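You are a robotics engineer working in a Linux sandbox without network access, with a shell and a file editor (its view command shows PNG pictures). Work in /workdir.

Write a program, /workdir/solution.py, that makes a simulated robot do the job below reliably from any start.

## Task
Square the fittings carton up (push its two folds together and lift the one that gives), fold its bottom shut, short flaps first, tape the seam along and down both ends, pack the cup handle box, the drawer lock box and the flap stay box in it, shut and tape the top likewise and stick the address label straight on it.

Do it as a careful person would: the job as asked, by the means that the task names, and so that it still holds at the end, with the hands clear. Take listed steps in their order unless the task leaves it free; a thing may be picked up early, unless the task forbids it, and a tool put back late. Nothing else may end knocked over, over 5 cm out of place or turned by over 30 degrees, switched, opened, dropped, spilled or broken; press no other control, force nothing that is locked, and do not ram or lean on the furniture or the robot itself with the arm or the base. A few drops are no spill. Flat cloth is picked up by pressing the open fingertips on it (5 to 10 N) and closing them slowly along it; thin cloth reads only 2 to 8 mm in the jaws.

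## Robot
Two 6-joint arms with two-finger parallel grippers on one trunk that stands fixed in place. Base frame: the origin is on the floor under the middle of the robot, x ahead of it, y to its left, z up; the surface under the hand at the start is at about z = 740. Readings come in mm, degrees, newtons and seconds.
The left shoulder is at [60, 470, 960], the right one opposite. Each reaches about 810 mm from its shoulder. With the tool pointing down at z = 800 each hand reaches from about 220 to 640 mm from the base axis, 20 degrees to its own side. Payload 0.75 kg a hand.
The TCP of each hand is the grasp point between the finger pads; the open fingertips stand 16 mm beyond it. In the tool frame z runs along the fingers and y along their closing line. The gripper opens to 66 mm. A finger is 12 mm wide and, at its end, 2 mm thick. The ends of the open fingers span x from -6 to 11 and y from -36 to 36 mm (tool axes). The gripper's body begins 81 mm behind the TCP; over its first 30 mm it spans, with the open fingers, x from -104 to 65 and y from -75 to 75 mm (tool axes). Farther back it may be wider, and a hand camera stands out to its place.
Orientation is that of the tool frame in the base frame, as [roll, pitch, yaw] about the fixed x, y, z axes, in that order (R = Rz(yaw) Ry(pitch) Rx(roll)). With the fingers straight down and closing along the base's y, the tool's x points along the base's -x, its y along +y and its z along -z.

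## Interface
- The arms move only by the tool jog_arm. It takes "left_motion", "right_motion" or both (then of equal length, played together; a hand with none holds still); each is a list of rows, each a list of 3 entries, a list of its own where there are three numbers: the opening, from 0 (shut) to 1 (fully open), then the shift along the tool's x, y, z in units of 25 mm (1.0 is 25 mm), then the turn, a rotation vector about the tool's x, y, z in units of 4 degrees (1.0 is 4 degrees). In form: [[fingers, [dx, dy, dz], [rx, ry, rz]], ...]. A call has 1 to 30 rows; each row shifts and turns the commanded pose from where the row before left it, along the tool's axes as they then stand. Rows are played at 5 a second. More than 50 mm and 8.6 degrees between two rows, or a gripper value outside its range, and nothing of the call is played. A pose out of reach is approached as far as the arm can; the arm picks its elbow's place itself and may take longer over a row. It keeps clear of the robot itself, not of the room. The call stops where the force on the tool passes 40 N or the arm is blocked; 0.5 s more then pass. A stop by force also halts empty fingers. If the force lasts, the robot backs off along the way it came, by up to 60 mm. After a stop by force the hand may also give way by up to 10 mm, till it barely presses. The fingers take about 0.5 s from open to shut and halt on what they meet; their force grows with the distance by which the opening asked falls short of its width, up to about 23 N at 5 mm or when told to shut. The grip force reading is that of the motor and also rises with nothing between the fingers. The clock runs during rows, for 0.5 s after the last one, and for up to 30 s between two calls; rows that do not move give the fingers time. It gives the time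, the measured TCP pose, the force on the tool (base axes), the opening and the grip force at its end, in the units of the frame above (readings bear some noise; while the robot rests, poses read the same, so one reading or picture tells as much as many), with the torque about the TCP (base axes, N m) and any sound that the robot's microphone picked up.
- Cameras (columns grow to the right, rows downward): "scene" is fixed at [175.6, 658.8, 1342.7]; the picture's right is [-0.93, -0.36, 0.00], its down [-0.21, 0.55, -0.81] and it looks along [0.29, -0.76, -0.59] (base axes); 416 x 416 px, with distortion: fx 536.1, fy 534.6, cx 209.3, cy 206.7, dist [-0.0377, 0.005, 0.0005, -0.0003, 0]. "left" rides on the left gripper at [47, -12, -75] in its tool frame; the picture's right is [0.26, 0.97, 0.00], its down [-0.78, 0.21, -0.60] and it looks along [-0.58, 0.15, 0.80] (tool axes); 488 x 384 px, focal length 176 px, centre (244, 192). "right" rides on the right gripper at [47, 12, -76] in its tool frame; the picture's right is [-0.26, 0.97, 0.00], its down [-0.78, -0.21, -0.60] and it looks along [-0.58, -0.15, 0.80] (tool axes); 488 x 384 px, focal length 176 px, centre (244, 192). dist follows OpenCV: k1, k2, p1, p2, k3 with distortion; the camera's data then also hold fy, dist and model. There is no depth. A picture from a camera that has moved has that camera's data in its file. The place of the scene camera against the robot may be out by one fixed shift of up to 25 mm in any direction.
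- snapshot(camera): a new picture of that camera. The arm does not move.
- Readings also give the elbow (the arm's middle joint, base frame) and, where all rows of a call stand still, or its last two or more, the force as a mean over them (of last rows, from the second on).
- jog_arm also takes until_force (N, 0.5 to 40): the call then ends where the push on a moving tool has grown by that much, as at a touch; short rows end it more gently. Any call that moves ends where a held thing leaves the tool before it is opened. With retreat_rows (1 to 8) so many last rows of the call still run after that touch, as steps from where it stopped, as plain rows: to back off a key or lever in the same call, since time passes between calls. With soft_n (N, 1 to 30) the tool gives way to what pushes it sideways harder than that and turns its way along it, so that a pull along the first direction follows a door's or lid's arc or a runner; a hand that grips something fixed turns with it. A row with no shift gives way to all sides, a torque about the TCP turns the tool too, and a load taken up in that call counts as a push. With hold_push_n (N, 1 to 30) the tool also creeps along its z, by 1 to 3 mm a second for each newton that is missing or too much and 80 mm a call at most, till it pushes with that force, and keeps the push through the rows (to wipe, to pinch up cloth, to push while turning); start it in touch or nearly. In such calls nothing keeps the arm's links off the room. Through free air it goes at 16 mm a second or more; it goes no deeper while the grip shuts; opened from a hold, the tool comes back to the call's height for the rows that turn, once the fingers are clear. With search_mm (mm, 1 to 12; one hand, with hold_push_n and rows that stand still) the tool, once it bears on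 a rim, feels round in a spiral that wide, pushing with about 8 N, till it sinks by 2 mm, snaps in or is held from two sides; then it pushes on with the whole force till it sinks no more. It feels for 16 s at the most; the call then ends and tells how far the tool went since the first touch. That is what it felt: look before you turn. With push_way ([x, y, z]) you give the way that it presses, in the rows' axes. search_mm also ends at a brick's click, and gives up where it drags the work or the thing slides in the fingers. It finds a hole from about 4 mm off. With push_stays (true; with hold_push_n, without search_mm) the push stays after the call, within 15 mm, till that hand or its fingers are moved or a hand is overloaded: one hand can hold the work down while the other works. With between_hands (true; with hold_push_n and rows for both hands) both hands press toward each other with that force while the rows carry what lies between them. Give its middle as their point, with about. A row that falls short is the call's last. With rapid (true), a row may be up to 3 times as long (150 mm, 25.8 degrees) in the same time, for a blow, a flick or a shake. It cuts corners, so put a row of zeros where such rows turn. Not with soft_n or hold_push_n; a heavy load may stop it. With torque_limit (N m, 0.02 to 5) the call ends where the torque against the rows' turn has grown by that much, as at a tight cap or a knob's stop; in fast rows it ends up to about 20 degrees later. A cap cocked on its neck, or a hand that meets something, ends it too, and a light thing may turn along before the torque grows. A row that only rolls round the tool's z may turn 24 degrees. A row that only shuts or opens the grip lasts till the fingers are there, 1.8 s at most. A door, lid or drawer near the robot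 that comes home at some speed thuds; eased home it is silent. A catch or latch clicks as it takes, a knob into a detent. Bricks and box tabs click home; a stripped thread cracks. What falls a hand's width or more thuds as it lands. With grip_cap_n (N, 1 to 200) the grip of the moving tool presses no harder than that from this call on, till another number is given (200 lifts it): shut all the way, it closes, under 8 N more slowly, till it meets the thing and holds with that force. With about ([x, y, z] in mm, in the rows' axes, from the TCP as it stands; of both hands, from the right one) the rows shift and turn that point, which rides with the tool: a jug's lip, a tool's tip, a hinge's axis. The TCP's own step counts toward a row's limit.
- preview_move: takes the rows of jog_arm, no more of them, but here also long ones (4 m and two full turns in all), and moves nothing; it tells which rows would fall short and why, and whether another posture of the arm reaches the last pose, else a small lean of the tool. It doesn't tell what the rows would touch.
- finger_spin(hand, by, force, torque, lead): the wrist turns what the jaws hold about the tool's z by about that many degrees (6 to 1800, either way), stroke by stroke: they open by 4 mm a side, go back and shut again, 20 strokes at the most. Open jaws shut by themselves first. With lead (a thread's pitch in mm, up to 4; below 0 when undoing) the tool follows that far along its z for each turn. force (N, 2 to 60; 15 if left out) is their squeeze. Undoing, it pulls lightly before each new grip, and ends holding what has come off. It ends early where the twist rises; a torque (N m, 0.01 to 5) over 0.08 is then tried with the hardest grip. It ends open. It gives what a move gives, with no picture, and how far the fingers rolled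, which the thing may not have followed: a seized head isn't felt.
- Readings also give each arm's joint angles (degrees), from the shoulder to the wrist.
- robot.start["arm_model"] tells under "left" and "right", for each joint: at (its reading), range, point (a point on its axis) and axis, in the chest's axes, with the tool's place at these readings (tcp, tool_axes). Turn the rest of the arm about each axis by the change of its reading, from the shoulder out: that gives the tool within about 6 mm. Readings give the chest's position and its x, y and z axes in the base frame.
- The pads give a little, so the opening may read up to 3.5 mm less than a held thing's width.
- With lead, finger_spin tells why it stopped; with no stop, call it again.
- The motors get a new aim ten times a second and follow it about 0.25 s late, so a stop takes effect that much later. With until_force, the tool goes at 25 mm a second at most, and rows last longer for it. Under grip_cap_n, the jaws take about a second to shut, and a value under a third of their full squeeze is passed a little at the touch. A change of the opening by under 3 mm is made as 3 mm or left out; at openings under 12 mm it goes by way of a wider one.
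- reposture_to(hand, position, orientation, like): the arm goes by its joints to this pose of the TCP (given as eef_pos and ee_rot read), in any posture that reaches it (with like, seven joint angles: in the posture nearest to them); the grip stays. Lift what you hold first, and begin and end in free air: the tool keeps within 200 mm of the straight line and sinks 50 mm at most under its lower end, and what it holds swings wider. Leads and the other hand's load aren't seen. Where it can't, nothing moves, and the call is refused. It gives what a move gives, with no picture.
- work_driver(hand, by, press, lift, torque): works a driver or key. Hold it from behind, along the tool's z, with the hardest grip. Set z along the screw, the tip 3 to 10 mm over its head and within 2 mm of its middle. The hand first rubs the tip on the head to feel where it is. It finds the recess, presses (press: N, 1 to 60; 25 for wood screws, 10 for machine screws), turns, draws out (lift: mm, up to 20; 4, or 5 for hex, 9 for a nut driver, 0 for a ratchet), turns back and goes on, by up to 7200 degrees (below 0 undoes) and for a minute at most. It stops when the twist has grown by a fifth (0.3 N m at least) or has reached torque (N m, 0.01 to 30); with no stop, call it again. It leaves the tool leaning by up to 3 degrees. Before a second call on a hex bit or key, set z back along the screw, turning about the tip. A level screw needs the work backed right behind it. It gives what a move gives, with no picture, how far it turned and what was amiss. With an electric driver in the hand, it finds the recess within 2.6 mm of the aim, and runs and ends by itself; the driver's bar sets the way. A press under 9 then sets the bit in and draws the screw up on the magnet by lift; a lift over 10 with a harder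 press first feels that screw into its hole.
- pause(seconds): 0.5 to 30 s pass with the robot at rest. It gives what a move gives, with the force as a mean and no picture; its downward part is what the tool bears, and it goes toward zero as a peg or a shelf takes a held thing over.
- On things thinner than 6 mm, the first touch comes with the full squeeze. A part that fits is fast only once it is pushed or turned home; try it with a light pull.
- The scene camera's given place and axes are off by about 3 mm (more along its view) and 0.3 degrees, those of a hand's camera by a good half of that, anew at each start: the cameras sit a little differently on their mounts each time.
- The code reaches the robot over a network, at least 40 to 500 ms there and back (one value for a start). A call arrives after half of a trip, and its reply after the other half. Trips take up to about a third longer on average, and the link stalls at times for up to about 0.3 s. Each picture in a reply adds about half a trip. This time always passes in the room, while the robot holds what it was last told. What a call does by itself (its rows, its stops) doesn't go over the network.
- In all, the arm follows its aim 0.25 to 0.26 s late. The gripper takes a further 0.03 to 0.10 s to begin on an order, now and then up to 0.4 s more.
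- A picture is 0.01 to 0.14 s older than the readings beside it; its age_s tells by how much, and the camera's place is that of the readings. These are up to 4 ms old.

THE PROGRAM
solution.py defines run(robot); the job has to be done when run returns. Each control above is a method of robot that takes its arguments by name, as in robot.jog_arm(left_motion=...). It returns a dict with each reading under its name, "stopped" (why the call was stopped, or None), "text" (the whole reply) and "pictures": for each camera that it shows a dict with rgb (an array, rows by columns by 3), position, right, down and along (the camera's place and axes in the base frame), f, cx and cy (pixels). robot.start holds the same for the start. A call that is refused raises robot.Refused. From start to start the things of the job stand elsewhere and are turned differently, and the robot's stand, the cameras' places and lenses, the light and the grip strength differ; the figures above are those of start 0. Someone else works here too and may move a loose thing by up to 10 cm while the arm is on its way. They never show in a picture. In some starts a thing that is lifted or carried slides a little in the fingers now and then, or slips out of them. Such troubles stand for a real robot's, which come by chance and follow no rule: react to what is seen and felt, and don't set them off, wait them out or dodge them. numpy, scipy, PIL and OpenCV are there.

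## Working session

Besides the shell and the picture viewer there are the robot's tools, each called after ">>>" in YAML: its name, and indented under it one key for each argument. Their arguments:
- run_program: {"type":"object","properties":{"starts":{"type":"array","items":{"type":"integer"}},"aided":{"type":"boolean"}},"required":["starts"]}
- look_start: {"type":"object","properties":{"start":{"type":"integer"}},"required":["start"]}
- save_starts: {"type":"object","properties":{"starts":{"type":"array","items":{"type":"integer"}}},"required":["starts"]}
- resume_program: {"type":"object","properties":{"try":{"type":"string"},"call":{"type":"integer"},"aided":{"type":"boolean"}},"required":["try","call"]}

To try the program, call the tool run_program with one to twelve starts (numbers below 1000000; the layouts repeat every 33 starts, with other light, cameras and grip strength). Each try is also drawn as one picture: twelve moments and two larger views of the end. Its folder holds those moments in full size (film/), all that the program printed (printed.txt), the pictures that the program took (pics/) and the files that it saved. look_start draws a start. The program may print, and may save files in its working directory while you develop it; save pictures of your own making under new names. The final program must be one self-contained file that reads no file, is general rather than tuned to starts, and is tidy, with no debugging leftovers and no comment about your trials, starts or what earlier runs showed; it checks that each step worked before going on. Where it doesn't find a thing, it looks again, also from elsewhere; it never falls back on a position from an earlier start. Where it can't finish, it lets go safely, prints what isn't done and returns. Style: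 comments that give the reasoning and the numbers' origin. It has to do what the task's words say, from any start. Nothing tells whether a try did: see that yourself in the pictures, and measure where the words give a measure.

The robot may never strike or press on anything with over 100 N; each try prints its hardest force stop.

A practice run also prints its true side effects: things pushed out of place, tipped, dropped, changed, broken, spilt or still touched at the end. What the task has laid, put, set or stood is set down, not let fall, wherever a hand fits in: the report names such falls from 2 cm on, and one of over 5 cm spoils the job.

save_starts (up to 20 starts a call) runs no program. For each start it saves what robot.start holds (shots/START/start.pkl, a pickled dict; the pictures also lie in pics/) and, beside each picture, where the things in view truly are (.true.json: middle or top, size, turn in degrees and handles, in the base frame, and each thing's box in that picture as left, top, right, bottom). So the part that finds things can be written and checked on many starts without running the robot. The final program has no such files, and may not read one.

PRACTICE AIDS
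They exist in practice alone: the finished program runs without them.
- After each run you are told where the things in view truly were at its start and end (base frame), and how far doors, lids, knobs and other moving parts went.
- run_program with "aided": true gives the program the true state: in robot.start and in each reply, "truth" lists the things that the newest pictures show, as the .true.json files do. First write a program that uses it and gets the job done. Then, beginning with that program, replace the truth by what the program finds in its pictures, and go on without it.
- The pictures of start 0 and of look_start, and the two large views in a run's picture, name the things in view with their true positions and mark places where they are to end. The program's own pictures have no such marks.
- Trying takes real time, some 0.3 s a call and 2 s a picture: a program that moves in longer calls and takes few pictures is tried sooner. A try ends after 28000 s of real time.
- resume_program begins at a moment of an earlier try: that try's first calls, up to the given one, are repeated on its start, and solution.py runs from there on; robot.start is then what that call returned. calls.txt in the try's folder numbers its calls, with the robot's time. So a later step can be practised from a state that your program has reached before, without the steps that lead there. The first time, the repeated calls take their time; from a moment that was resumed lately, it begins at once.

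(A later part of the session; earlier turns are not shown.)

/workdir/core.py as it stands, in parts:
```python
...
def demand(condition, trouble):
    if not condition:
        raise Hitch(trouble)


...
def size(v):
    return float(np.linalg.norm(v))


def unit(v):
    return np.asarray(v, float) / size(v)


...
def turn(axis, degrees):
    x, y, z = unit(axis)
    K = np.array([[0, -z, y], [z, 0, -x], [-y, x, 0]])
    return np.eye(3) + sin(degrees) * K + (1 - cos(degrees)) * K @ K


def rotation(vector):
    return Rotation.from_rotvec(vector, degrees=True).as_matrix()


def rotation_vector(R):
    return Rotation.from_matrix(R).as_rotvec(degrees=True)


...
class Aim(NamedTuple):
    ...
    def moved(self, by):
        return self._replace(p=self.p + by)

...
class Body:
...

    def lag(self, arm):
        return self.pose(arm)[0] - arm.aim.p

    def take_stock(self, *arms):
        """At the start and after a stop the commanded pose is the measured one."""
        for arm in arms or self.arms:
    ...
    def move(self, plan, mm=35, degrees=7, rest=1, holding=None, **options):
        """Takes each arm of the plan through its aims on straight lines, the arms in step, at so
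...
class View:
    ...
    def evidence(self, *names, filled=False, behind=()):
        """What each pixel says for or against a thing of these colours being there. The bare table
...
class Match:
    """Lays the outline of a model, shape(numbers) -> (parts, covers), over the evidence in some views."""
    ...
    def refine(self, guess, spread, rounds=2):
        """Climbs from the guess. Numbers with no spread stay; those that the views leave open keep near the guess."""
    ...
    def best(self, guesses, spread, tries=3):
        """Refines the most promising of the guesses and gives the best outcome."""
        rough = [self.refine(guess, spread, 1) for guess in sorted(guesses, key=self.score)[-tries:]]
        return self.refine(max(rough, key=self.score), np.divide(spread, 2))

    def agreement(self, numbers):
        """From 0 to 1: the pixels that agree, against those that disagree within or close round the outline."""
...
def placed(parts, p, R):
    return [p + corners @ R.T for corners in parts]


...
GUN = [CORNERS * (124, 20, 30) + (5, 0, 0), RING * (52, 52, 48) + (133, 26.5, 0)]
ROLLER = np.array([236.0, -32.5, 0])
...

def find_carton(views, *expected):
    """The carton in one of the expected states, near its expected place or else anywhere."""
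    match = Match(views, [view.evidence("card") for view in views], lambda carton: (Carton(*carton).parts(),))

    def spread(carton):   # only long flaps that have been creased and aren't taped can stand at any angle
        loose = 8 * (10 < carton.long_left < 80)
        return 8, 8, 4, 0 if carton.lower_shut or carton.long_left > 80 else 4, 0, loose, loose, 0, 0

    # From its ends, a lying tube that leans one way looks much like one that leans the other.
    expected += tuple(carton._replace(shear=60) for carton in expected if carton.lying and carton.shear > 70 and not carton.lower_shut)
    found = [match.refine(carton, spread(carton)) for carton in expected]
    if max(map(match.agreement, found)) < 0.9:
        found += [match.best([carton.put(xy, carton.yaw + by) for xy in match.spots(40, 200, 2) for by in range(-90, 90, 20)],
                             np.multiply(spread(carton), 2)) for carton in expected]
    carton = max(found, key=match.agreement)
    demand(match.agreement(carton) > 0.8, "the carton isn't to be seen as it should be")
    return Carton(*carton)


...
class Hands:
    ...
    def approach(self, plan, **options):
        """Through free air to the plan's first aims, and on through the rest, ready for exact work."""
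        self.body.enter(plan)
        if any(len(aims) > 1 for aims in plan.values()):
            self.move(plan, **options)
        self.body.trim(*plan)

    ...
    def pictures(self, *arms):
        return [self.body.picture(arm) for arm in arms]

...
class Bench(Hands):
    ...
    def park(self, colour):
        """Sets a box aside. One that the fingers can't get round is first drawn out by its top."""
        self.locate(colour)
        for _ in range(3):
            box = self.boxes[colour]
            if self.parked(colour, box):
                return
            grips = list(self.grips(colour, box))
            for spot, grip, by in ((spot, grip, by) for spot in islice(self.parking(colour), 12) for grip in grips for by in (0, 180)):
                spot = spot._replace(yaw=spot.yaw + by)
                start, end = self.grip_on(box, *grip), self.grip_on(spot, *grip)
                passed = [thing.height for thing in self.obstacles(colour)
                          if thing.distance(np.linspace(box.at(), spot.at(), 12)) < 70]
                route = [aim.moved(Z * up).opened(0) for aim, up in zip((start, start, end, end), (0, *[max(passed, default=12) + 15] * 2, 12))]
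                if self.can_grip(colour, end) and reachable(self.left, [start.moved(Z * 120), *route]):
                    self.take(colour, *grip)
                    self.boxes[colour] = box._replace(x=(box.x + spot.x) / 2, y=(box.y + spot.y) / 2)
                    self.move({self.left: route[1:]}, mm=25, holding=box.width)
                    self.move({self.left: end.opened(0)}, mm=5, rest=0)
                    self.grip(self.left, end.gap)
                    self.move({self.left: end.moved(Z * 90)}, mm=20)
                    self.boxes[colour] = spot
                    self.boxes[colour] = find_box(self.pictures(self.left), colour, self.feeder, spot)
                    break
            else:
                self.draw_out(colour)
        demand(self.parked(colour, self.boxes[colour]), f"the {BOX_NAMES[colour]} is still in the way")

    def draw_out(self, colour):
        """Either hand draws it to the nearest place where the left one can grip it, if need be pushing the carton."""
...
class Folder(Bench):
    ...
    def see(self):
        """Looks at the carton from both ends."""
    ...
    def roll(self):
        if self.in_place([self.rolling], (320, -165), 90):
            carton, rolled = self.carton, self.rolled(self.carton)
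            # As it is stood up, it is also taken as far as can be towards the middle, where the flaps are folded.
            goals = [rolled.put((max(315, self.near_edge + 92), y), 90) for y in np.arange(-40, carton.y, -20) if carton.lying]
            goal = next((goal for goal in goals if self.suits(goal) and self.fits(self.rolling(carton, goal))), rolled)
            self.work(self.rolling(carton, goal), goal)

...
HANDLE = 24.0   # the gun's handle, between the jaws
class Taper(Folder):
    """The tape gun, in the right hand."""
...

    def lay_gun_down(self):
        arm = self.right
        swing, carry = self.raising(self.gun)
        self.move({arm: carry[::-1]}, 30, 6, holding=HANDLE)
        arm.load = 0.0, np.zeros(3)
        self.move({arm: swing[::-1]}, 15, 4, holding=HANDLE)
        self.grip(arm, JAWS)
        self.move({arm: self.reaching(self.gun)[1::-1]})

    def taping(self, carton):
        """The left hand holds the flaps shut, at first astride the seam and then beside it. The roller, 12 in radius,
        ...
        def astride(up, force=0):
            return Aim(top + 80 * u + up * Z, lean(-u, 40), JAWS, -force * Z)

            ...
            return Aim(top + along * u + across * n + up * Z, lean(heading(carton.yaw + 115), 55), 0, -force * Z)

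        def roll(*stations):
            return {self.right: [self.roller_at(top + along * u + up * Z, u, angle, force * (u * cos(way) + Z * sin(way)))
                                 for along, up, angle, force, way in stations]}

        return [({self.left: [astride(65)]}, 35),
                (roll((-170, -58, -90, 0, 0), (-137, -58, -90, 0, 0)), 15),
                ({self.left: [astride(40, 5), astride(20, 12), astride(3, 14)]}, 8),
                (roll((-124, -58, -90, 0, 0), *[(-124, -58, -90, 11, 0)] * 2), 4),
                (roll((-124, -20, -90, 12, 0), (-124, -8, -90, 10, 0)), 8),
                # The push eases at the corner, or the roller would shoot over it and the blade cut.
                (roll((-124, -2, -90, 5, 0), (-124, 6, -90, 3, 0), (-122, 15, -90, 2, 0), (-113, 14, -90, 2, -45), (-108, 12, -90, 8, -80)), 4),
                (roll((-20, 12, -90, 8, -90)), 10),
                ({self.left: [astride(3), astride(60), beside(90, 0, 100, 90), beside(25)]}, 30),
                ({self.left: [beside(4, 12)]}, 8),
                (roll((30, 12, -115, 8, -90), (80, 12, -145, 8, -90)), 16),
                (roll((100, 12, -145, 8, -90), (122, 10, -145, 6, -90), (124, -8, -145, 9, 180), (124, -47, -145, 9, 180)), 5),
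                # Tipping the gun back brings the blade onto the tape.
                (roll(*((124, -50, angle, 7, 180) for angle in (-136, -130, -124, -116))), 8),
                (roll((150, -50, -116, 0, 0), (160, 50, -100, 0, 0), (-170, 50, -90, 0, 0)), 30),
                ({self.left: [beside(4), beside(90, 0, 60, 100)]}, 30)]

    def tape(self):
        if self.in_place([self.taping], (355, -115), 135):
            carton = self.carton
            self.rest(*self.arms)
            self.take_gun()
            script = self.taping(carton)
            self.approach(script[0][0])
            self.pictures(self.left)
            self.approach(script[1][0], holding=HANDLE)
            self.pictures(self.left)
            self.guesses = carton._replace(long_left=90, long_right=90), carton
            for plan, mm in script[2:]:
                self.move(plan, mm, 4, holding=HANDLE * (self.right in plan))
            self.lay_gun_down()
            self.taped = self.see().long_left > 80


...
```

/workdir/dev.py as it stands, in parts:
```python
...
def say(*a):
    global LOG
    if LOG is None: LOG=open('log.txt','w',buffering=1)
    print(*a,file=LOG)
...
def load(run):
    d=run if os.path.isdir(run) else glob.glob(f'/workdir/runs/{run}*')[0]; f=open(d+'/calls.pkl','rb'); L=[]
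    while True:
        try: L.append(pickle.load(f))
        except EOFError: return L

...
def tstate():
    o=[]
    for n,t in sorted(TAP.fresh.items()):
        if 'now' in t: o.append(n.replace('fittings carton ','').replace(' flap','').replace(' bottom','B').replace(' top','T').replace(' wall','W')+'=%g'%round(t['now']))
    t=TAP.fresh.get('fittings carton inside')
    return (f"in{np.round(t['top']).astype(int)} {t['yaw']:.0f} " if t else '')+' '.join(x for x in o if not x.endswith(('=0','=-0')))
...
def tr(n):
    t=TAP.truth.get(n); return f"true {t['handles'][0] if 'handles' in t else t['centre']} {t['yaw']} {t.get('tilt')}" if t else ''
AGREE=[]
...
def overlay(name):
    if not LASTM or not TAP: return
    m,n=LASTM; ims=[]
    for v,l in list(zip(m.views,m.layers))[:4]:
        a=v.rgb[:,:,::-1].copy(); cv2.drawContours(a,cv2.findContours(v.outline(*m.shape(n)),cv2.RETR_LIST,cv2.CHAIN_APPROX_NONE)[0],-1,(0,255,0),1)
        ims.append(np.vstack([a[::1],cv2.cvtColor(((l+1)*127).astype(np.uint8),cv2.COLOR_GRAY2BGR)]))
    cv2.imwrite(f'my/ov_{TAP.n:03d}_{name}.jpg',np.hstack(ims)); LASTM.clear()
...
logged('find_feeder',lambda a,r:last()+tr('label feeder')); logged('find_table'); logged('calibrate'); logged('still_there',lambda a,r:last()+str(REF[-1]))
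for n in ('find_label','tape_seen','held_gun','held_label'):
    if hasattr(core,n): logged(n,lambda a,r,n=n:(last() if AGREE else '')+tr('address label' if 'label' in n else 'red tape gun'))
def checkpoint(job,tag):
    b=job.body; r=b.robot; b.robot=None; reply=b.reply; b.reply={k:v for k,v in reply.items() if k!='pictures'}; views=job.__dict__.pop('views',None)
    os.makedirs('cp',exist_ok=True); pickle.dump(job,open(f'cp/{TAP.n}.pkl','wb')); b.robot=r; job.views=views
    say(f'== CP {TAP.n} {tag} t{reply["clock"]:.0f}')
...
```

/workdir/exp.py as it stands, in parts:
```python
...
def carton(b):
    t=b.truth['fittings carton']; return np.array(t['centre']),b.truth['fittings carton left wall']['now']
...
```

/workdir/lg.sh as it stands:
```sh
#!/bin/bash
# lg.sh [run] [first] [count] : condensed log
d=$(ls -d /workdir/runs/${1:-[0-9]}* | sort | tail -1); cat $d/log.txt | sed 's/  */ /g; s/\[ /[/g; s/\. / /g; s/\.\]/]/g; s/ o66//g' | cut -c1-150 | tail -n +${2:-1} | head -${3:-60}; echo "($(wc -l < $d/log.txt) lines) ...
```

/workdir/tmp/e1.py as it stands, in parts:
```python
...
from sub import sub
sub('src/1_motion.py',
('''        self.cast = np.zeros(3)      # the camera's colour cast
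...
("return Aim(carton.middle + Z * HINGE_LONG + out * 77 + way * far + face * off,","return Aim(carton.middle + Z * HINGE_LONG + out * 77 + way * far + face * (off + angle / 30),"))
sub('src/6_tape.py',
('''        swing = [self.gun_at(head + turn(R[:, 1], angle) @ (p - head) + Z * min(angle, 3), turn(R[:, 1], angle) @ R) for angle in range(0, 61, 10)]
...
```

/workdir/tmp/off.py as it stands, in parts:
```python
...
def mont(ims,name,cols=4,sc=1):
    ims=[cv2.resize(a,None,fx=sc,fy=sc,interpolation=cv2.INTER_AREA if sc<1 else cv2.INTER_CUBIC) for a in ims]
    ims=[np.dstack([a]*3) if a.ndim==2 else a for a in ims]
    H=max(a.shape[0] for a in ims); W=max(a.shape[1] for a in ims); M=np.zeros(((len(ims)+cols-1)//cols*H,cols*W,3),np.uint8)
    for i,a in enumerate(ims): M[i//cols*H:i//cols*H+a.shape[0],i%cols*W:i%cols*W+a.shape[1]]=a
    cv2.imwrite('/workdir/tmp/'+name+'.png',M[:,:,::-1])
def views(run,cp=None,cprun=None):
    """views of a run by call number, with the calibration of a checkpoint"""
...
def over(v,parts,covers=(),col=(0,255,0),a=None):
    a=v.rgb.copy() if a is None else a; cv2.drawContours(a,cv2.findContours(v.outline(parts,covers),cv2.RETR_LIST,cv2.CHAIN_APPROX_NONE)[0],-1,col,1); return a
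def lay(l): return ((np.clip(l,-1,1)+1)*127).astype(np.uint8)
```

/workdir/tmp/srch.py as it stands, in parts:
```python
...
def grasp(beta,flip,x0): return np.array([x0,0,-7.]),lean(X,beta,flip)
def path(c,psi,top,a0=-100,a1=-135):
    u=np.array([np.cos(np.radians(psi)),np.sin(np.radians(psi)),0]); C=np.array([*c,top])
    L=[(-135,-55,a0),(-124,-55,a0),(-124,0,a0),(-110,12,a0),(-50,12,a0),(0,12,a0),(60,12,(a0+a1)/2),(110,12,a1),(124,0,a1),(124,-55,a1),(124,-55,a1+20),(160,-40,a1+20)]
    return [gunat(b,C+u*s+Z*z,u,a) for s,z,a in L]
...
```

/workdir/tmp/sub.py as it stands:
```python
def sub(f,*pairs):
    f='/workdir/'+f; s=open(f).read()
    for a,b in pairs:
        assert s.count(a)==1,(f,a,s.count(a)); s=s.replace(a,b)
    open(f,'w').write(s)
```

```bash
cd /workdir; cat src/2_sight.py; cat tmp/off.py; cat solution.py; ./lg.sh 067 1 45
```

```text
# ---------------------------------------------------------------- pictures

# Hue, its tolerance in degrees, and the saturation at a thing's edge: about half of its own.
TINTS = {"card": (32, 14, 0.17), "tape": (29, 10, 0.45), "red": (3, 12, 0.22),
         "green": (134, 24, 0.17), "blue": (220, 20, 0.17)}


class View:
    """A picture from a hand's camera, with the camera's true place."""

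    def __init__(self, picture, arm, body):
        self.rgb, self.arm, self.readings = np.asarray(picture["rgb"]), arm, body.joints(arm)
        U, _, V = np.linalg.svd(np.column_stack([picture["right"], picture["down"], picture["along"]]))
        self.p, self.R = self.given = np.array(picture["position"], float), U @ V
        self.f, self.centre = picture["f"], np.array([picture["cx"], picture["cy"]]) - 0.5
        # The hand's own fingers, wedges that widen from the tips, hide a part of the picture.
        (p, R), half = body.read(arm), body.gap(arm) / 2
        wedge = np.array([(x, half + y, z) for back, front, thick, z in ((-4, 9, 3, 17), (-11, 30, 30, -55), (-10, 20, 60, -80))
                          for x in (back, front) for y in (0, thick)])
        self.clear = grown(self.outline([p + wedge * (1, side, 1) @ R.T for side in (1, -1)]), 2) == 0
        self.p, self.R = self.seat(arm.offset, arm.mount)
        # Table and walls are nearly white and fill most of the picture: they give the colour cast.
        lit = self.rgb[::3, ::3].reshape(-1, 3).astype(np.float32)
        casts = np.log(lit[(lit.max(1) < 250) & (lit.min(1) > 70)])
        casts -= casts.mean(1, keepdims=True)
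        for reach in (0.12, 0.06, 0.04):
            near = casts[np.abs(casts - arm.cast).max(1) < reach]
            if len(near) > 1500:
                arm.cast = np.median(near, 0)
        balanced = cv2.GaussianBlur(self.rgb / np.exp(arm.cast) / 255, (0, 0), 0.6).astype(np.float32)
        self.hue, saturation, value = cv2.split(cv2.cvtColor(balanced, cv2.COLOR_RGB2HSV))
        self.light = value / np.percentile(value, 85)
        self.saturation = saturation * self.light / (self.light + 0.08)   # the dark is too noisy to have a colour

    def seat(self, offset, mount):
        p, R = corrected(self.arm, self.readings, offset, *self.given)
        return p + R @ mount[:3], R @ rotation(mount[3:])

    def rays(self, pixels):
        """Lines of sight in the camera's axes."""
        return np.column_stack([(pixels - self.centre) / self.f, np.ones(len(pixels))])

    def pixels(self, points):
        seen = (points - self.p) @ self.R
        return seen[..., :2] / np.maximum(seen[..., 2:], 4) * self.f + self.centre

    def sample(self, layer, points):
        """A layer's values at a grid of points; nought where the camera doesn't see them."""
        return cv2.remap((layer * self.clear).astype(np.float32), self.pixels(points).astype(np.float32), None, cv2.INTER_LINEAR)

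    def outline(self, parts, covers=()):
        """The pixels that show one of these convex parts and none of the covers."""
        canvas = np.zeros(self.rgb.shape[:2], np.uint8)
        for value, bodies in ((1, parts), (0, covers)):
            for corners in bodies:
                cv2.fillConvexPoly(canvas, cv2.convexHull((self.pixels(corners) * 16).astype(np.int32)), value, shift=4)
        return canvas

    def tint(self, name):
        """From -1 to 1: whether a pixel has this colour."""
        hue, tolerance, edge = TINTS[name]
        fitting = np.clip(2 - 1.5 * np.abs(wrap(self.hue - hue)) / tolerance, 0, 1)
        return np.clip((self.saturation * fitting - edge) / 0.08, -1, 1)

    def evidence(self, *names, filled=False, behind=()):
        """What each pixel says for or against a thing of these colours being there. The bare table
        speaks against it; dark or otherwise coloured things hardly do, for they may stand in front."""
        votes, clear = np.max([self.tint(name) for name in names], 0), self.clear & (grown(self.outline(behind), 3) == 0)
        if filled:   # a box is a coloured frame round white print
            solid = np.zeros(votes.shape, np.uint8)
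            for contour in cv2.findContours(grown((votes > 0) & clear, 2), cv2.RETR_EXTERNAL, cv2.CHAIN_APPROX_SIMPLE)[0]:
                cv2.fillConvexPoly(solid, cv2.convexHull(contour), 1)
            votes[grown(1 - solid, 3) == 0] = 1
        bare = (self.light > 0.42) & (self.saturation < 0.3)
        return (np.where((votes < 0) & ~bare, 0.15 * votes, votes) * clear).astype(np.float32)

    def darkness(self):
        votes = np.clip((0.5 - cv2.medianBlur(self.light, 5)) / 0.15, -1, 1)
        return (np.where(self.saturation < 0.3, votes, -0.15) * self.clear).astype(np.float32)


def level_grid(xs, ys, z):
    return np.stack(np.meshgrid(np.arange(*xs, 5.0), np.arange(*ys, 5.0), [z]), -1)[:, :, 0]


def grown(mask, pixels):
    return cv2.dilate(mask.astype(np.uint8), np.ones((2 * pixels + 1,) * 2, np.uint8))


def landmarks(view, tilt):
    """Lines of sight to the marks in a picture, and their looks. The picture is first redrawn for a
    camera that points down, tipped ahead by `tilt`, so that a surface looks alike from everywhere."""
    side, f = 720, 200
    to_ray = view.R.T @ frame(X * sin(tilt) - Z * cos(tilt), -Y) @ [[1, 0, -side / 2], [0, 1, -side / 2], [0, 0, f]]
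    rays = np.dstack([*np.meshgrid(range(side), range(side)), np.ones((side, side))]) @ to_ray.T
    source = (rays[..., :2] / np.maximum(rays[..., 2:], 1) * view.f + view.centre).astype(np.float32)
    grey = cv2.createCLAHE(2.0, (4, 3)).apply(cv2.cvtColor(view.rgb, cv2.COLOR_RGB2GRAY))
    grey = cv2.remap(grey, source, None, cv2.INTER_CUBIC, borderMode=cv2.BORDER_REPLICATE)
    hidden = cv2.remap(view.clear.astype(np.uint8), source, None, cv2.INTER_NEAREST) == 0
    sift = cv2.SIFT_create(2500, contrastThreshold=0.012, enable_precise_upscale=True)
    upright = {spot.pt: cv2.KeyPoint(*spot.pt, spot.size, 0, 0, spot.octave) for spot in sift.detect(grey, 1 - grown(hidden, 4))}
    spots, looks = sift.compute(grey, list(upright.values()))
    rays = np.array([(*spot.pt, 1) for spot in spots]) @ to_ray.T
    return rays / np.linalg.norm(rays, axis=1, keepdims=True), np.sqrt(looks / looks.sum(1, keepdims=True))


def calibrate(arms, views):
    """Finds each joint's zero and each camera's seat: with the right ones, all lines of sight to the
    same mark meet in a point. Gives the number of marks that both cameras have seen."""
    rays, owner, links = [], [], []
    for tilt in (0, 55):   # square on to the table, and to the leaflet
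        found = []
        for number, view in enumerate(views):
            sights, looks = landmarks(view, tilt)
            found.append((len(rays), looks))
            rays += list(sights)
            owner += [number] * len(sights)
        for (first, a), (second, b) in combinations(found, 2):
            unlike = np.sqrt(np.maximum(2 - 2 * a @ b.T, 0))
            best, two = unlike.argmin(1), np.partition(unlike, 1, axis=1)
            sure = np.flatnonzero((two[:, 0] < 0.8 * two[:, 1]) & (unlike.argmin(0)[best] == np.arange(len(a))))
            links += zip(first + sure, second + best[sure])
    rays, owner, links = np.array(rays), np.array(owner), np.array(links)
    # What to expect: degrees for the six joints, then mm and degrees for the camera's seat.
    spread = np.array([[1, 0.3, 0.3, 2.2, 2, 3], [1.3, 1.3, 1.8, 0.18, 0.18, 0.18]])

    def misses(x, sights, mark):
        """By how many pixels each line of sight misses its mark."""
        errors = dict(zip(arms, x.reshape(2, 2, 6) * spread))
        p, R = (np.array(part)[owner[sights]] for part in zip(*(view.seat(*errors[view.arm]) for view in views)))
        way, gather = np.einsum("nij,nj->ni", R, rays[sights]), csr_matrix((np.ones(len(mark)), (mark, np.arange(len(mark)))))
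        across, far = np.eye(3) - way[:, :, None] * way[:, None], np.ones(len(mark))
        for _ in range(2):   # the second time, the nearer cameras count for more
            weighted = across / far[:, None, None] ** 2
            A = (gather @ weighted.reshape(-1, 9)).reshape(-1, 3, 3) + 1e-14 * np.eye(3)
            places = np.linalg.solve(A, (gather @ np.einsum("nij,nj->ni", weighted, p))[..., None])[mark, :, 0]
            far = np.maximum(np.sum((places - p) * way, 1), 30)
        return np.cross(way, places - p) * (views[0].f / far[:, None]), far

    def settle(x, sights, mark, scales):
        for scale in scales:   # wrong matches count less and less
            miss, far = misses(x, sights, mark)
            J = np.column_stack([(misses(x + step, sights, mark)[0] - miss).ravel() / 0.01 for step in 0.01 * np.eye(24)])
            badness = np.bincount(mark, np.sum(miss ** 2, 1) + 1e4 * ((far < 60) | (far > 1500))) / np.bincount(mark)
            weight = np.repeat((1.5 * scale * (1 + badness[mark] / scale ** 2)) ** -2, 3)
            x = x - np.linalg.solve(J.T @ (J * weight[:, None]) + np.eye(24), J.T @ (weight * miss.ravel()) + x)
        return x, badness < 0.6

    # Pairs first. Joined up over many pictures, the good ones also tell how far off each mark is.
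    x, good = settle(np.zeros(24), links.ravel(), np.repeat(np.arange(len(links)), 2), (8, 8, 4, 4, 2, 1, 1, 0.5))
    sights = np.unique(links[good])
    groups = connected_components(csr_matrix((np.ones(good.sum()), links[good].T), (len(rays),) * 2))[1]
    mark = np.unique(groups[sights], return_inverse=True)[1]
    x, good = settle(x, sights, mark, (3, 2, 1, 1, 0.6, 0.6, 0.6))
    for arm, (offset, mount) in zip(arms, x.reshape(2, 2, 6) * spread):
        arm.offset, arm.mount = offset, mount
    for view in views:
        view.p, view.R = view.seat(view.arm.offset, view.arm.mount)
    sides = np.bincount(mark, [views[number].arm.side for number in owner[sights]])
    return int(np.sum(good & (np.abs(sides) < np.bincount(mark))))


class Match:
    """Lays the outline of a model, shape(numbers) -> (parts, covers), over the evidence in some views."""

    def __init__(self, views, layers, shape):
        self.views, self.layers, self.shape = views, layers, shape

    def score(self, numbers):
        model = self.shape(numbers)
        return sum(float(np.vdot(layer, view.outline(*model))) for view, layer in zip(self.views, self.layers))

    def refine(self, guess, spread, rounds=2):
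        """Climbs from the guess. Numbers with no spread stay; those that the views leave open keep near the guess."""
        guess, free = np.array(guess, float), np.diag(spread)[np.nonzero(spread)]
        x = np.zeros(len(free))
        for reach in (1, 0.4, 0.2)[:rounds]:
            x = minimize(lambda x: x @ x - self.score(guess + x @ free), x, method="Nelder-Mead",
                         options=dict(initial_simplex=x + reach * np.vstack([0 * x, np.eye(len(x))]), xatol=0.03, fatol=3)).x
        return guess + x @ free

    def best(self, guesses, spread, tries=3):
        """Refines the most promising of the guesses and gives the best outcome."""
        rough = [self.refine(guess, spread, 1) for guess in sorted(guesses, key=self.score)[-tries:]]
        return self.refine(max(rough, key=self.score), np.divide(spread, 2))

    def agreement(self, numbers):
        """From 0 to 1: the pixels that agree, against those that disagree within or close round the outline."""
        agree, disagree = 0, 150
        for view, layer in zip(self.views, self.layers):
            inside = view.outline(*self.shape(numbers))
            rim = grown(inside, 6) - inside
            agree += np.sum(layer * inside > 0.5)
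            disagree += np.sum(layer * inside < -0.5) + np.sum(layer * rim > 0.5)
        return agree / (agree + disagree)

    def spots(self, height, width, count=3, xs=(150, 800), ys=(-850, 520)):
        """The places on the table where most of the views show the thing's colour."""
        grid = level_grid(xs, ys, TABLE + height)
        votes = sum(view.sample(np.maximum(layer, -0.5), grid) for view, layer in zip(self.views, self.layers))
        votes, found = cv2.GaussianBlur(np.maximum(votes, 0), (0, 0), width / 20), []
        for _ in range(count):
            found.append(grid.reshape(-1, 3)[votes.argmax(), :2])
            votes[np.linalg.norm(grid[..., :2] - found[-1], axis=-1) < width] = -1
        return found
"""offline helpers"""
import sys; sys.path.insert(0,'/workdir')
import dev, core, numpy as np, cv2, time, pickle, glob, json
from core import *
class Stub:
    def __init__(s,start): s.start=start
def replay(run,upto=10**9):
    """body, list of (n,view,truth)"""
    L=dev.load(run); b=Body(Stub(L[0][3])); out=[]; T={}
    for n,name,k,r in L:
        if n>upto: break
        for t in r.get('truth') or []: T[t['name']]=t
        if 'left_eef_pos' in r: b.reply=r
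        for cam,pic in (r.get('pictures') or {}).items():
            if cam!='scene':
                a=b.left if cam=='left' else b.right
                v=View(pic,a,b); v.n=n; v.truth=dict(T); v.fresh={t['name']:t for t in r.get('truth') or []}; out.append(v)
    return b,out
def mont(ims,name,cols=4,sc=1):
    ims=[cv2.resize(a,None,fx=sc,fy=sc,interpolation=cv2.INTER_AREA if sc<1 else cv2.INTER_CUBIC) for a in ims]
    ims=[np.dstack([a]*3) if a.ndim==2 else a for a in ims]
    H=max(a.shape[0] for a in ims); W=max(a.shape[1] for a in ims); M=np.zeros(((len(ims)+cols-1)//cols*H,cols*W,3),np.uint8)
    for i,a in enumerate(ims): M[i//cols*H:i//cols*H+a.shape[0],i%cols*W:i%cols*W+a.shape[1]]=a
    cv2.imwrite('/workdir/tmp/'+name+'.png',M[:,:,::-1])
def views(run,cp=None,cprun=None):
    """views of a run by call number, with the calibration of a checkpoint"""
    fs=sorted(glob.glob(f'/workdir/runs/{cprun or run}*/cp/{cp or "*"}.pkl')); job=pickle.load(open(fs[0],'rb')); b=job.body; out={}; T={}
    for n,name,k,r in dev.load(run):
        for t in r.get('truth') or []: T[t['name']]=t
        if 'left_eef_pos' in r: b.reply=r
        if name=='snapshot':
            cam=k['camera']
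            if cam!='scene':
                v=View(r['pictures'][cam],b.left if cam=='left' else b.right,b); v.truth=dict(T); out[n]=v
    return job,out
def over(v,parts,covers=(),col=(0,255,0),a=None):
    a=v.rgb.copy() if a is None else a; cv2.drawContours(a,cv2.findContours(v.outline(parts,covers),cv2.RETR_LIST,cv2.CHAIN_APPROX_NONE)[0],-1,col,1); return a
def lay(l): return ((np.clip(l,-1,1)+1)*127).astype(np.uint8)
import sys; sys.path.insert(0,'/workdir')
import dev
from core import *
def then(j):
    c=j.see(); j.rest(*j.arms); j.take_gun(); j.pictures(j.right); s=j.taping(c)
    j.approach(s[0][0]); j.approach(s[1][0],holding=HANDLE); j.pictures(j.left); dev.checkpoint(j,'gun')
    a=s[0][0][j.left][0]
    for up,f in ((40,5),(25,8),(18,12),(14,12),(11,12),(9,12),(7,12),(5,12),(3,12)):
        j.move({j.left:a.moved(Z*(up-65))._replace(push=-f*Z)},8); dev.say(up,dev.tstate())
    j.pictures(j.left)
def run(robot): dev.run(robot,resume=('065',238),then=then)
#239 t376 l [274 -34 1073] e[-5 -1 4] F[1 -1 -2] | r [442 -205 1073] e[-1 4 2] F[-6 -1 -2]
 find_carton [354.3 -119.3 134.3 94.7 88 46 46.3 0 0 ] agree 0.98 in[354 -118 911] -46 backB=47 backW=93 frontB=46 frontT=2 leftB=89 leftW=87 rightB=8
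#242 t382 l [310 330 1000] e[-1 -1 4] F[2 -2 0] | r [310 -450 1000] e[2 4 1] F[3 0 1]
#243 t384 r [408 -582 970] e[3 4 -3] F[-2 1 0]
 find_gun [315.4 -600.8 10.4 1 ] agree 0.95 true [315.0, -599.0, 769.0] 10.0 0
#245 t386 r [350 -594 878] e[4 5 -1] F[2 0 0]
#246 t387 r [350 -594 803] e[3 5 -2] F[1 0 1]
 find_gun [316 -600 10.1 1 ] agree 0.97 true [315.0, -599.0, 769.0] 10.0 0
#248 t389 r [350 -594 748] e[0 2 1] F[1 -1 2]
#249 t391 r [350 -594 748] e[0 2 1] F[0 0 2] o22
#250 t393 r [439 -606 749] e[0 1 0] F[-4 2 0] o22
#251 t395 r [439 -606 749] e[0 1 0] F[0 0 0]
#252 t397 r [439 -606 868] e[1 0 1] F[1 -1 -3]
#253 t398 r [492 -591 970] e[0 -3 -1] F[-4 1 -1]
 find_gun [405.2 -614 15.5 1 ] agree 0.95 true [403.0, -613.0, 769.0] 15.0 0
#256 t403 r [445 -603 786] e[-4 4 -6] F[1 0 2]
#257 t404 r [445 -603 786] e[-4 5 -6] F[1 0 1]
#258 t406 r [445 -603 751] e[1 0 2] F[-1 1 2]
#259 t408 r [445 -603 751] e[1 -1 2] F[-2 1 2] o22
#260 t412 r [498 -588 928] e[0 0 -3] F[-3 2 -4] o22
#262 t420 r [466 -432 994] e[-2 0 1] F[-3 0 -4] o22
#264 t423 l [298 -62 985] e[-5 -1 5] F[-1 3 0]
#265 t425 r [507 -253 1056] e[-1 -1 1] F[-4 -1 -4] o22
#266 t427 r [484 -229 1056] e[-1 1 -1] F[4 2 -4] o22
== CP 267 gun t427
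#268 t428 l [298 -62 960] e[0 2 -7] F[0 0 5]
40 in[355 -117 911] -46 backB=56 backW=93 frontB=57 frontT=1 leftB=89 leftW=87 rightB=89 rightW=87
#269 t430 l [298 -62 945] e[2 3 -8] F[0 0 10]
25 in[355 -117 911] -46 backB=72 backW=93 frontB=74 frontT=1 leftB=89 leftW=87 rightB=89 rightW=87
#270 t431 l [298 -62 938] e[2 3 -11] F[1 -2 11] o65
18 in[355 -117 911] -45 backB=84 backW=93 frontB=86 frontT=1 leftB=90 leftW=87 rightB=90 rightW=87
#271 t432 l [298 -62 934] e[2 3 -10] F[1 -1 12] o65
14 in[355 -117 911] -45 backB=87 backW=93 frontB=89 frontT=1 leftB=90 leftW=87 rightB=90 rightW=87
#272 t433 l [298 -62 931] e[2 3 -8] F[-1 3 15] o65
11 in[355 -117 911] -45 backB=89 backW=93 frontB=90 frontT=1 leftB=90 leftW=87 rightB=90 rightW=87
#273 t434 l [298 -62 929] e[2 2 -6] F[-2 2 17] o65
9 in[354 -118 911] -45 backB=89 backW=93 frontB=90 frontT=2 leftB=90 leftW=87 rightB=90 rightW=87
#274 t435 l [298 -62 927] e[1 1 -4] F[-3 3 17] o65
7 in[353 -118 911] -45 backB=90 backW=93 frontB=90 frontT=2 leftB=90 leftW=87 rightB=90 rightW=87
#275 t436 l [298 -62 925] e[0 1 -2] F[-2 4 17] o65
5 in[353 -119 911] -45 backB=90 backW=93 frontB=90 frontT=3 leftB=90 leftW=87 rightB=90 rightW=87
#276 t437 l [298 -62 923] e[0 0 0] F[-3 6 20] o65
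3 in[352 -120 911] -45 backB=90 backW=93 frontB=90 frontT=4 leftB=90 leftW=87 rightB=90 rightW=87
(43 lines)
```

```bash
cd /workdir; cat > tmp/hg.py <<'E'
import sys; sys.path.insert(0,'/workdir/tmp')
from off import *
job,V=views('067','267')
print(V.keys())
for n in (263,267):
    v=V[n]; t=v.truth.get('red tape gun'); print(n,t)
E
python3 tmp/hg.py; python3 - <<'E'
import sys; sys.path.insert(0,'/workdir')
import dev
for n,name,k,r in dev.load('067'):
    if n in (263,267):
        print(n,name,[t['name'] for t in r.get('truth') or []])
E
```

```text
dict_keys([240, 241, 244, 247, 254, 263, 267, 277])
263 {'name': 'red tape gun', 'centre': [453.0, -449.0, 946.0], 'size': [307.0, 125.0, 58.0], 'yaw': 6.0, 'tilt': 94, 'foot_top_z': [790.0, 1102.0], 'handles': [[446.0, -432.0, 1039.0]]}
267 {'name': 'red tape gun', 'centre': [487.0, -247.0, 1005.0], 'size': [307.0, 125.0, 58.0], 'yaw': 49.0, 'tilt': 94, 'foot_top_z': [850.0, 1161.0], 'handles': [[471.0, -239.0, 1099.0]]}
263 snapshot ['fittings carton', 'cup handle box', 'fittings carton inside', 'drawer lock box', 'address label', 'red tape gun', 'fittings carton right wall', 'fittings carton right bottom flap', 'fittings carton front bottom flap', 'fittings carton right top flap', 'fittings carton back bottom flap', 'fittings carton front top flap', 'label feeder', 'leaflet', 'fittings carton back wall', 'fittings carton left bottom flap']
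267 snapshot ['fittings carton', 'cup handle box', 'fittings carton inside', 'drawer lock box', 'address label', 'red tape gun', 'fittings carton left bottom flap', 'fittings carton front bottom flap', 'fittings carton back bottom flap', 'fittings carton left wall', 'fittings carton right bottom flap', 'fittings carton back wall', 'fittings carton right wall', 'fittings carton left top flap', 'fittings carton front top flap', 'fittings carton right top flap']
```

```bash
cd /workdir; cat > tmp/hg.py <<'E'
import sys; sys.path.insert(0,'/workdir/tmp')
from off import *
job,V=views('067','267')
L={n:r for n,name,k,r in dev.load('067')}
ims=[]
for n,m in ((263,262),(267,266)):
    v=V[n]; t=v.truth.get('red tape gun'); job.body.reply=L[m]; tips,axes=job.body.pose(job.right); grasp=job.grasp
    def pose(x):
        p,R=grasp[0]+(x[0],0,x[1]),rotation([x[3],x[2],x[4]])@grasp[1]; R=axes@R.T
        return tips-R@p,R
    shape=lambda x:(placed(GUN,*pose(x)),)
    M=Match([v],[v.evidence('red','tape')],shape)
    for sp in ((0,0,0,0,0),(5,4,4,0,0),(5,4,4,2,2)):
        x=M.refine((0,0,0,0,0),sp) if any(sp) else np.zeros(5)
        p,R=pose(x); print(n,x.round(1),round(M.agreement(x),2),'handle',(p-t['handles'][0]).round(1),'centre',(p+R@[96.5,18,0]-t['centre']).round(1),'roller',(p+R@ROLLER).round(1))
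    ims+=[over(v,shape(x)[0],a=over(v,shape(np.zeros(5))[0],col=(0,0,255))),lay(M.layers[0])]
mont(ims,'a',2)
print(job.grasp)
E
python3 tmp/hg.py
```

```text
263 [0. 0. 0. 0. 0.] 0.94 handle [ 2.  -1.3 -2. ] centre [-4.8 -1.3 -5.7] roller [ 448.9 -398.5  801.4]
263 [ 5.3  5.4 -2.3  0.   0. ] 0.99 handle [ 5.6 -1.4  2.9] centre [ 2.6 -1.4 -0.7] roller [ 461.9 -398.6  806.4]
263 [ 3.2  3.9 -3.7  0.1 -1. ] 0.99 handle [ 3.  -0.6  0.4] centre [ 2.4 -2.3 -2.8] roller [ 464.9 -401.8  803.7]
267 [0. 0. 0. 0. 0.] 0.65 handle [ 1.1 -0.9 -2.1] centre [-3.1 -5.2 -4.7] roller [ 447.6 -215.1  861.3]
267 [-0.4  4.1 -3.9  0.   0. ] 0.8 handle [ 2.1  0.1 -3.3] centre [ 2.5  0.2 -5.8] roller [ 460.  -203.1  860.5]
267 [-1.   4.1 -3.7  0.2  1.3] 0.79 handle [ 2.9 -0.5 -3.9] centre [ 1.5  1.1 -6.8] roller [ 456.4 -200.3  860.7]
(array([ 42. ,  -0. , -16.1]), array([[ 0.7,  0. ,  0.7],
       [ 0. , -1. ,  0. ],
       [ 0.7,  0. , -0.7]]))
```

View /workdir/tmp/a.png

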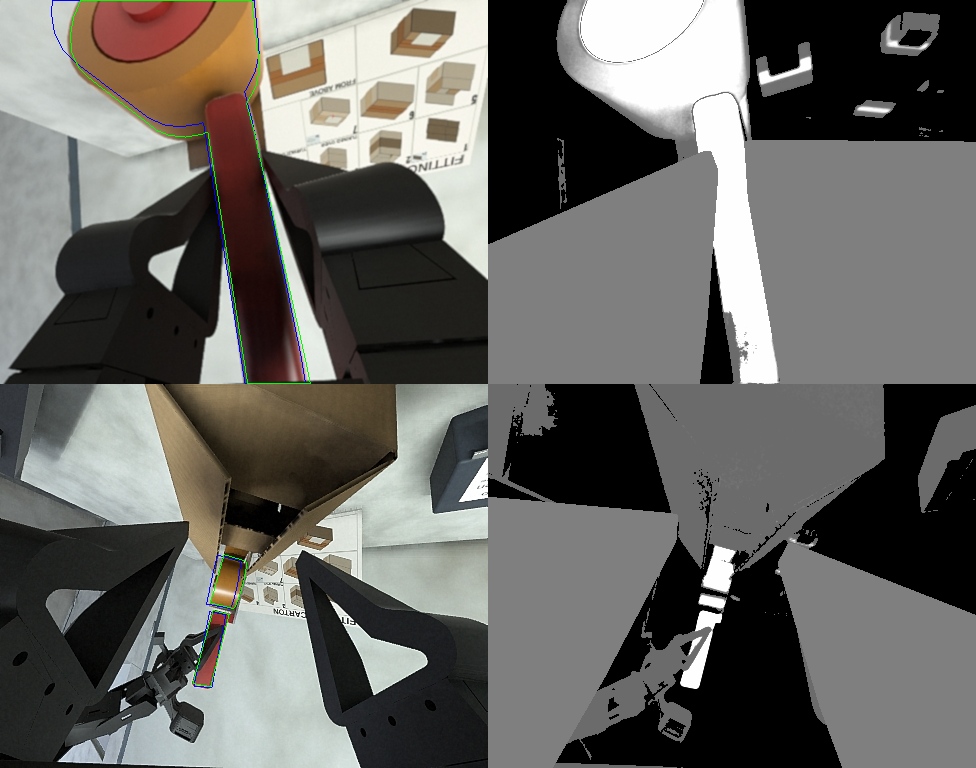

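```bash
cd /workdir; cat tmp/sub.py
python3 - <<'E'
import sys; sys.path.insert(0,'tmp')
from sub import sub
sub('src/3_things.py',('''def find_carton(views, *expected):''','''def find_grasp(view, tips, axes, grasp):
    """Where the fingertips are on the gun that they hold. It may have slid between them, and turned."""
    def slipped(numbers):
        return grasp[0] + (numbers[0], 0, numbers[1]), turn(Y, numbers[2]) @ grasp[1]

    def shape(numbers):
        p, R = slipped(numbers)
        return (placed(GUN, tips - axes @ R.T @ p, axes @ R.T),)

    match = Match([view], [view.evidence("red", "tape")], shape)
    numbers = match.best([(along, 0, by) for along in range(-90, 11, 10) for by in (-15, 0, 15)], (5, 4, 4))
    demand(match.agreement(numbers) > 0.8, "the tape gun isn't to be seen in the jaws")
    return slipped(numbers)


def find_carton(views, *expected):'''))
sub('src/1_motion.py',('''    def lag(self, arm):
        return self.pose(arm)[0] - arm.aim.p
''','''    def lag(self, arm):
        """How far the point at which the hand pushes is from where it should be."""
        p, R = self.pose(arm)
        return p + R @ arm.aim.R.T @ arm.aim.at - arm.aim.p - arm.aim.at
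'''))
sub('src/6_tape.py',('''    def lay_gun_down(self):
        arm = self.right
''','''    def check_grasp(self):
        self.grasp = find_grasp(*self.pictures(self.right), *self.body.pose(self.right), self.grasp)

    def lay_gun_down(self):
        arm = self.right
        self.check_grasp()
'''),
('''astride(40, 5), astride(20, 12), astride(3, 14)]''','''astride(40, 5), astride(20, 12), astride(10, 12)]'''),
('''(roll((-124, -58, -90, 0, 0), *[(-124, -58, -90, 11, 0)] * 2), 4),
                (roll((-124, -20, -90, 12, 0), (-124, -8, -90, 10, 0)), 8),''','''(roll((-124, -58, -90, 0, 0), (-120, -58, -90, 8, 0)), 4),
                (roll((-120, -20, -90, 8, 0), (-120, -8, -90, 8, 0)), 8),'''),
('''roll((-124, -2, -90, 5, 0), (-124, 6, -90, 3, 0), (-122, 15, -90, 2, 0), (-113, 14, -90, 2, -45), (-108, 12, -90, 8, -80))''',
 '''roll((-122, -2, -90, 5, 0), (-124, 6, -90, 3, 0), (-123, 15, -90, 2, 0), (-117, 14, -90, 2, -45), (-112, 12, -90, 8, -90))'''),
('''[astride(3), astride(60)''','''[astride(10), astride(60)'''),
('''(124, -8, -145, 9, 180), (124, -47, -145, 9, 180)), 5),''','''(124, -8, -145, 8, 180)), 5),
                (roll((124, -47, -145, 8, 180)), 5),'''),
('''            self.pictures(self.left)
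            self.approach(script[1][0], holding=HANDLE)
            self.pictures(self.left)
            self.guesses = carton._replace(long_left=90, long_right=90), carton
            for plan, mm in script[2:]:
                self.move(plan, mm, 4, holding=HANDLE * (self.right in plan))
''','''            self.approach(script[1][0], holding=HANDLE)
            self.run_tape(carton)
'''),
('''    def tape(self):''','''    def run_tape(self, carton):
        """The gun gives in the jaws, so after each stretch the roller is fed in by as much as it has overshot."""
        arm, shift = self.right, np.zeros(3)
        self.check_grasp()
        script = self.taping(carton)
        self.approach({arm: script[1][0][arm][-1]})
        self.guesses = carton._replace(long_left=90, long_right=90), carton
        for plan, mm in script[2:]:
            if arm not in plan:
                self.move(plan, mm, 4)
                continue
            first, last = plan[arm][0], plan[arm][-1]
            shift = shift * (Z if first.push[2] < -1 else 1)
            self.move({arm: [aim.moved(shift) for aim in plan[arm]]}, mm, 4, holding=HANDLE)
            for _ in range(4 * (size(last.push) > 7.5)):
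                beyond = self.body.lag(arm) @ unit(last.push)
                if abs(beyond) < 1.5:
                    break
                shift = shift + beyond * unit(last.push)
                self.move({arm: last.moved(shift)}, 4, holding=HANDLE)

    def tape(self):'''))
sub('dev.py',("for n in ('find_label'","""_fg=core.find_grasp
def fg(*a):
    try: r=_fg(*a)
    except core.Hitch: say('   find_grasp FAILED',AGREE[-1:]); overlay('grasp'); raise
    R=a[2]@r[1].T; say('   find_grasp',r[0].round(1),core.rotation_vector(r[1]@core.Taper.usual_grasp[1].T).round(1),last(),'handle',(a[1]-R@r[0]).round(),tr('red tape gun')); overlay('grasp'); return r
core.find_grasp=fg
for n in ('find_label'"""))
E
./build.sh; cat > solution.py <<'E'
import sys; sys.path.insert(0,'/workdir')
import dev
from core import *
def then(j):
    j.run_tape(j.carton); dev.say(dev.tstate()); j.lay_gun_down(); j.see(); dev.checkpoint(j,'taped')
def run(robot): dev.run(robot,resume=('067',267),then=then)
E
```

```text
def sub(f,*pairs):
    f='/workdir/'+f; s=open(f).read()
    for a,b in pairs:
        assert s.count(a)==1,(f,a,s.count(a)); s=s.replace(a,b)
    open(f,'w').write(s)
```

>>> resume_program:
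  try: "067_start30"
  call: 267
  aided: true

```text
start 30: the program ran to its end; ended at 508 s after 38 calls; force stops 0; side effects: none; picture: runs/068_start30/film.png
truly, at the start (base frame, mm): fittings carton middle [380.0, -155.0, 742.0], turned -90.0 degrees; cup handle box middle [278.0, 141.0, 761.0], turned -115.0 degrees; fittings carton inside top [335.0, -155.0, 818.0], turned -90.0 degrees; drawer lock box middle [369.0, 248.0, 760.0], turned -100.0 degrees; flap stay box middle [473.0, 21.0, 757.0], turned 179.0 degrees; address label middle [505.0, 140.0, 815.0], turned -90.0 degrees; fittings carton left bottom flap middle [295.0, -120.0, 748.0], turned to 0.0 degrees (shut 90.0, open 0.0); fittings carton left wall middle [380.0, -120.0, 748.0], turned to 2.0 degrees (shut 90.0, open 0.0); fittings carton front bottom flap middle [291.0, -155.0, 742.0], turned to 0.0 degrees (shut 90.0, open 0.0); fittings carton left top flap middle [465.0, -120.0, 748.0], turned to 0.0 degrees (shut 90.0, open 0.0); fittings carton front top flap middle [469.0, -155.0, 742.0], turned to 0.0 degrees (shut 90.0, open 0.0); fittings carton back bottom flap middle [291.0, -305.0, 751.0], turned to 0.0 degrees (shut 90.0, open 0.0); fittings carton back wall middle [380.0, -305.0, 751.0], turned to 178.0 degrees (shut 90.0, open 0.0); label feeder middle [531.0, 140.0, 777.0], turned -90.0 degrees; fittings carton right bottom flap middle [295.0, -340.0, 744.0], turned to -0.0 degrees (shut 90.0, open 0.0); fittings carton right wall middle [380.0, -340.0, 744.0], turned to 2.0 degrees (shut 90.0, open 0.0)
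truly, at the end (base frame, mm): fittings carton middle [301.0, -172.0, 866.0], turned -45.0 degrees; cup handle box middle [273.0, 231.0, 761.0], turned -90.0 degrees; fittings carton inside top [355.0, -118.0, 911.0], turned -45.0 degrees; drawer lock box middle [369.0, 248.0, 760.0], turned -100.0 degrees; flap stay box middle [484.0, 277.0, 757.0], turned 1.0 degrees; address label middle [505.0, 140.0, 815.0], turned -90.0 degrees; fittings carton right bottom flap middle [410.0, -171.0, 913.0], turned to 90.0 degrees (shut 90.0, open 0.0); fittings carton left bottom flap middle [305.0, -69.0, 913.0], turned to 90.0 degrees (shut 90.0, open 0.0); fittings carton right wall middle [436.0, -200.0, 866.0], turned to 87.5 degrees (shut 90.0, open 0.0); fittings carton back bottom flap middle [387.0, -95.0, 917.0], turned to 90.3 degrees (shut 90.0, open 0.0); fittings carton left wall middle [279.0, -40.0, 866.0], turned to 87.5 degrees (shut 90.0, open 0.0); fittings carton front bottom flap middle [328.0, -145.0, 917.0], turned to 90.3 degrees (shut 90.0, open 0.0); fittings carton back wall middle [414.0, -68.0, 866.0], turned to 92.5 degrees (shut 90.0, open 0.0); fittings carton right top flap middle [436.0, -200.0, 782.0], turned to -0.3 degrees (shut 90.0, open 0.0); fittings carton front top flap middle [301.0, -171.0, 778.0], turned to 1.0 degrees (shut 90.0, open 0.0); leaflet middle [739.0, -230.0, 873.0], turned -90.0 degrees
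truly, parts that move: fittings carton left bottom flap turns from 90 (shut) to 0 (open) degrees: 0 at the start, 0 to 90.1 on the way, 90 at the end; fittings carton left wall turns from 90 (shut) to 0 (open) degrees: 2 at the start, 2 to 87.5 on the way, 87.5 at the end; fittings carton front bottom flap turns from 90 (shut) to 0 (open) degrees: 0 at the start, 0 to 90.3 on the way, 90.3 at the end; fittings carton left top flap turns from 90 (shut) to 0 (open) degrees: 0 at the start, 0 to 0 on the way, 0 at the end; fittings carton front top flap turns from 90 (shut) to 0 (open) degrees: 0 at the start, 0 to 2.1 on the way, 1 at the end; fittings carton back bottom flap turns from 90 (shut) to 0 (open) degrees: 0 at the start, 0 to 90.3 on the way, 90.3 at the end; fittings carton back wall turns from 90 (shut) to 0 (open) degrees: 178 at the start, 92.5 to 178 on the way, 92.5 at the end; fittings carton right bottom flap turns from 90 (shut) to 0 (open) degrees: -0 at the start, -0 to 90.1 on the way, 90 at the end
```

```bash
cd /workdir; ./lg.sh "" 1 70
```

```text
 find_grasp [41.7 0 -9.3] [-0 -5.7 0 ] agree 0.97 handle [474 -238 1095] true [471.0, -239.0, 1099.0] 49.0 94
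#269 t428 r [479 -234 1056] e[2 -1 3] F[-4 -2 -6] o22
#270 t429 r [479 -234 1056] e[2 -1 3] F[-3 -1 -5] o22
#271 t432 l [298 -62 930] e[2 3 -7] F[-1 2 16] o65
#272 t433 r [467 -222 1056] e[-3 1 -2] F[7 -2 -2] o22
#273 t434 r [465 -220 1056] e[-3 1 -3] F[6 -3 -4] o22
#274 t435 r [463 -218 1056] e[-3 0 -3] F[6 -3 -3] o22
#275 t436 r [462 -216 1056] e[-3 0 -3] F[7 -3 -3] o23
#276 t437 r [460 -215 1056] e[-3 -2 -2] F[7 -3 -3] o23
 heard rip
#277 t440 r [460 -215 1106] e[-3 -2 -5] F[6 -4 -7] o23
 heard rip
#278 t443 r [455 -209 1126] e[-2 -3 -4] F[2 1 4] o22
#279 t444 r [455 -209 1122] e[-1 -2 0] F[2 2 5] o22
 heard rip, rip
#280 t446 r [398 -150 1122] e[4 -4 0] F[2 1 6] o22
#281 t452 l [378 -69 945] e[3 2 4] F[-3 2 0] o0
#282 t454 l [378 -69 924] e[3 -1 0] F[1 0 16] o0
 heard rip, rip, rip
#283 t458 r [207 45 1066] e[-3 -1 -7] F[0 -5 1] o22
#284 t459 r [207 45 1059] e[-4 0 -2] F[-1 -2 4] o22
#285 t460 r [207 45 1058] e[-3 0 -1] F[0 0 5] o22
 heard rip
#286 t464 r [176 77 1038] e[3 -6 -4] F[-2 3 -2] o22
 heard rip
#287 t465 r [181 72 1038] e[2 -4 -6] F[-4 10 -4] o22
#288 t466 r [184 69 1038] e[0 -2 -5] F[-4 11 -4] o22
#289 t467 r [185 68 1038] e[1 -2 -6] F[-4 12 -3] o22
#290 t468 r [186 66 1038] e[0 -2 -5] F[-4 10 -3] o23
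 heard rip
#291 t471 r [186 66 999] e[2 -2 -4] F[-4 3 -2] o23
#292 t472 r [188 64 999] e[-1 -2 -11] F[-5 11 -4] o23
#293 t475 r [247 4 1046] e[-9 13 8] F[-7 10 4] o23
 heard snap
#294 t480 r [514 -270 1152] e[-1 -5 -1] F[-3 -1 -6] o22
#295 t482 l [384 -7 1010] e[3 1 2] F[4 -3 0] o0
in[355 -118 911] -45 backB=90 backW=92 frontB=90 leftB=90 leftW=88 rightB=90 rightW=88
 find_grasp [40 0 -12.6] [-0 -9.7 0 ] agree 0.96 handle [503 -284 1191] true [503.0, -282.0, 1193.0] 145.0 90
#298 t492 r [481 -593 961] e[1 0 1] F[-3 0 -4] o22
#299 t496 r [444 -603 756] e[3 0 2] F[-1 -1 13] o22
#300 t499 r [444 -603 756] e[4 0 3] F[-2 0 7]
#301 t501 r [477 -594 866] e[2 0 2] F[-3 1 0]
#303 t507 l [271 -34 1022] e[1 -1 2] F[0 3 0]
 find_carton [355.9 -119.6 134 94.7 88 90 90 0 0 ] agree 0.98 in[355 -118 911] -45 backB=90 backW=92 frontB=90 frontT=1 leftB=90 leftW=88 rightB=90 ri
== CP 305 taped t507
(45 lines)
```

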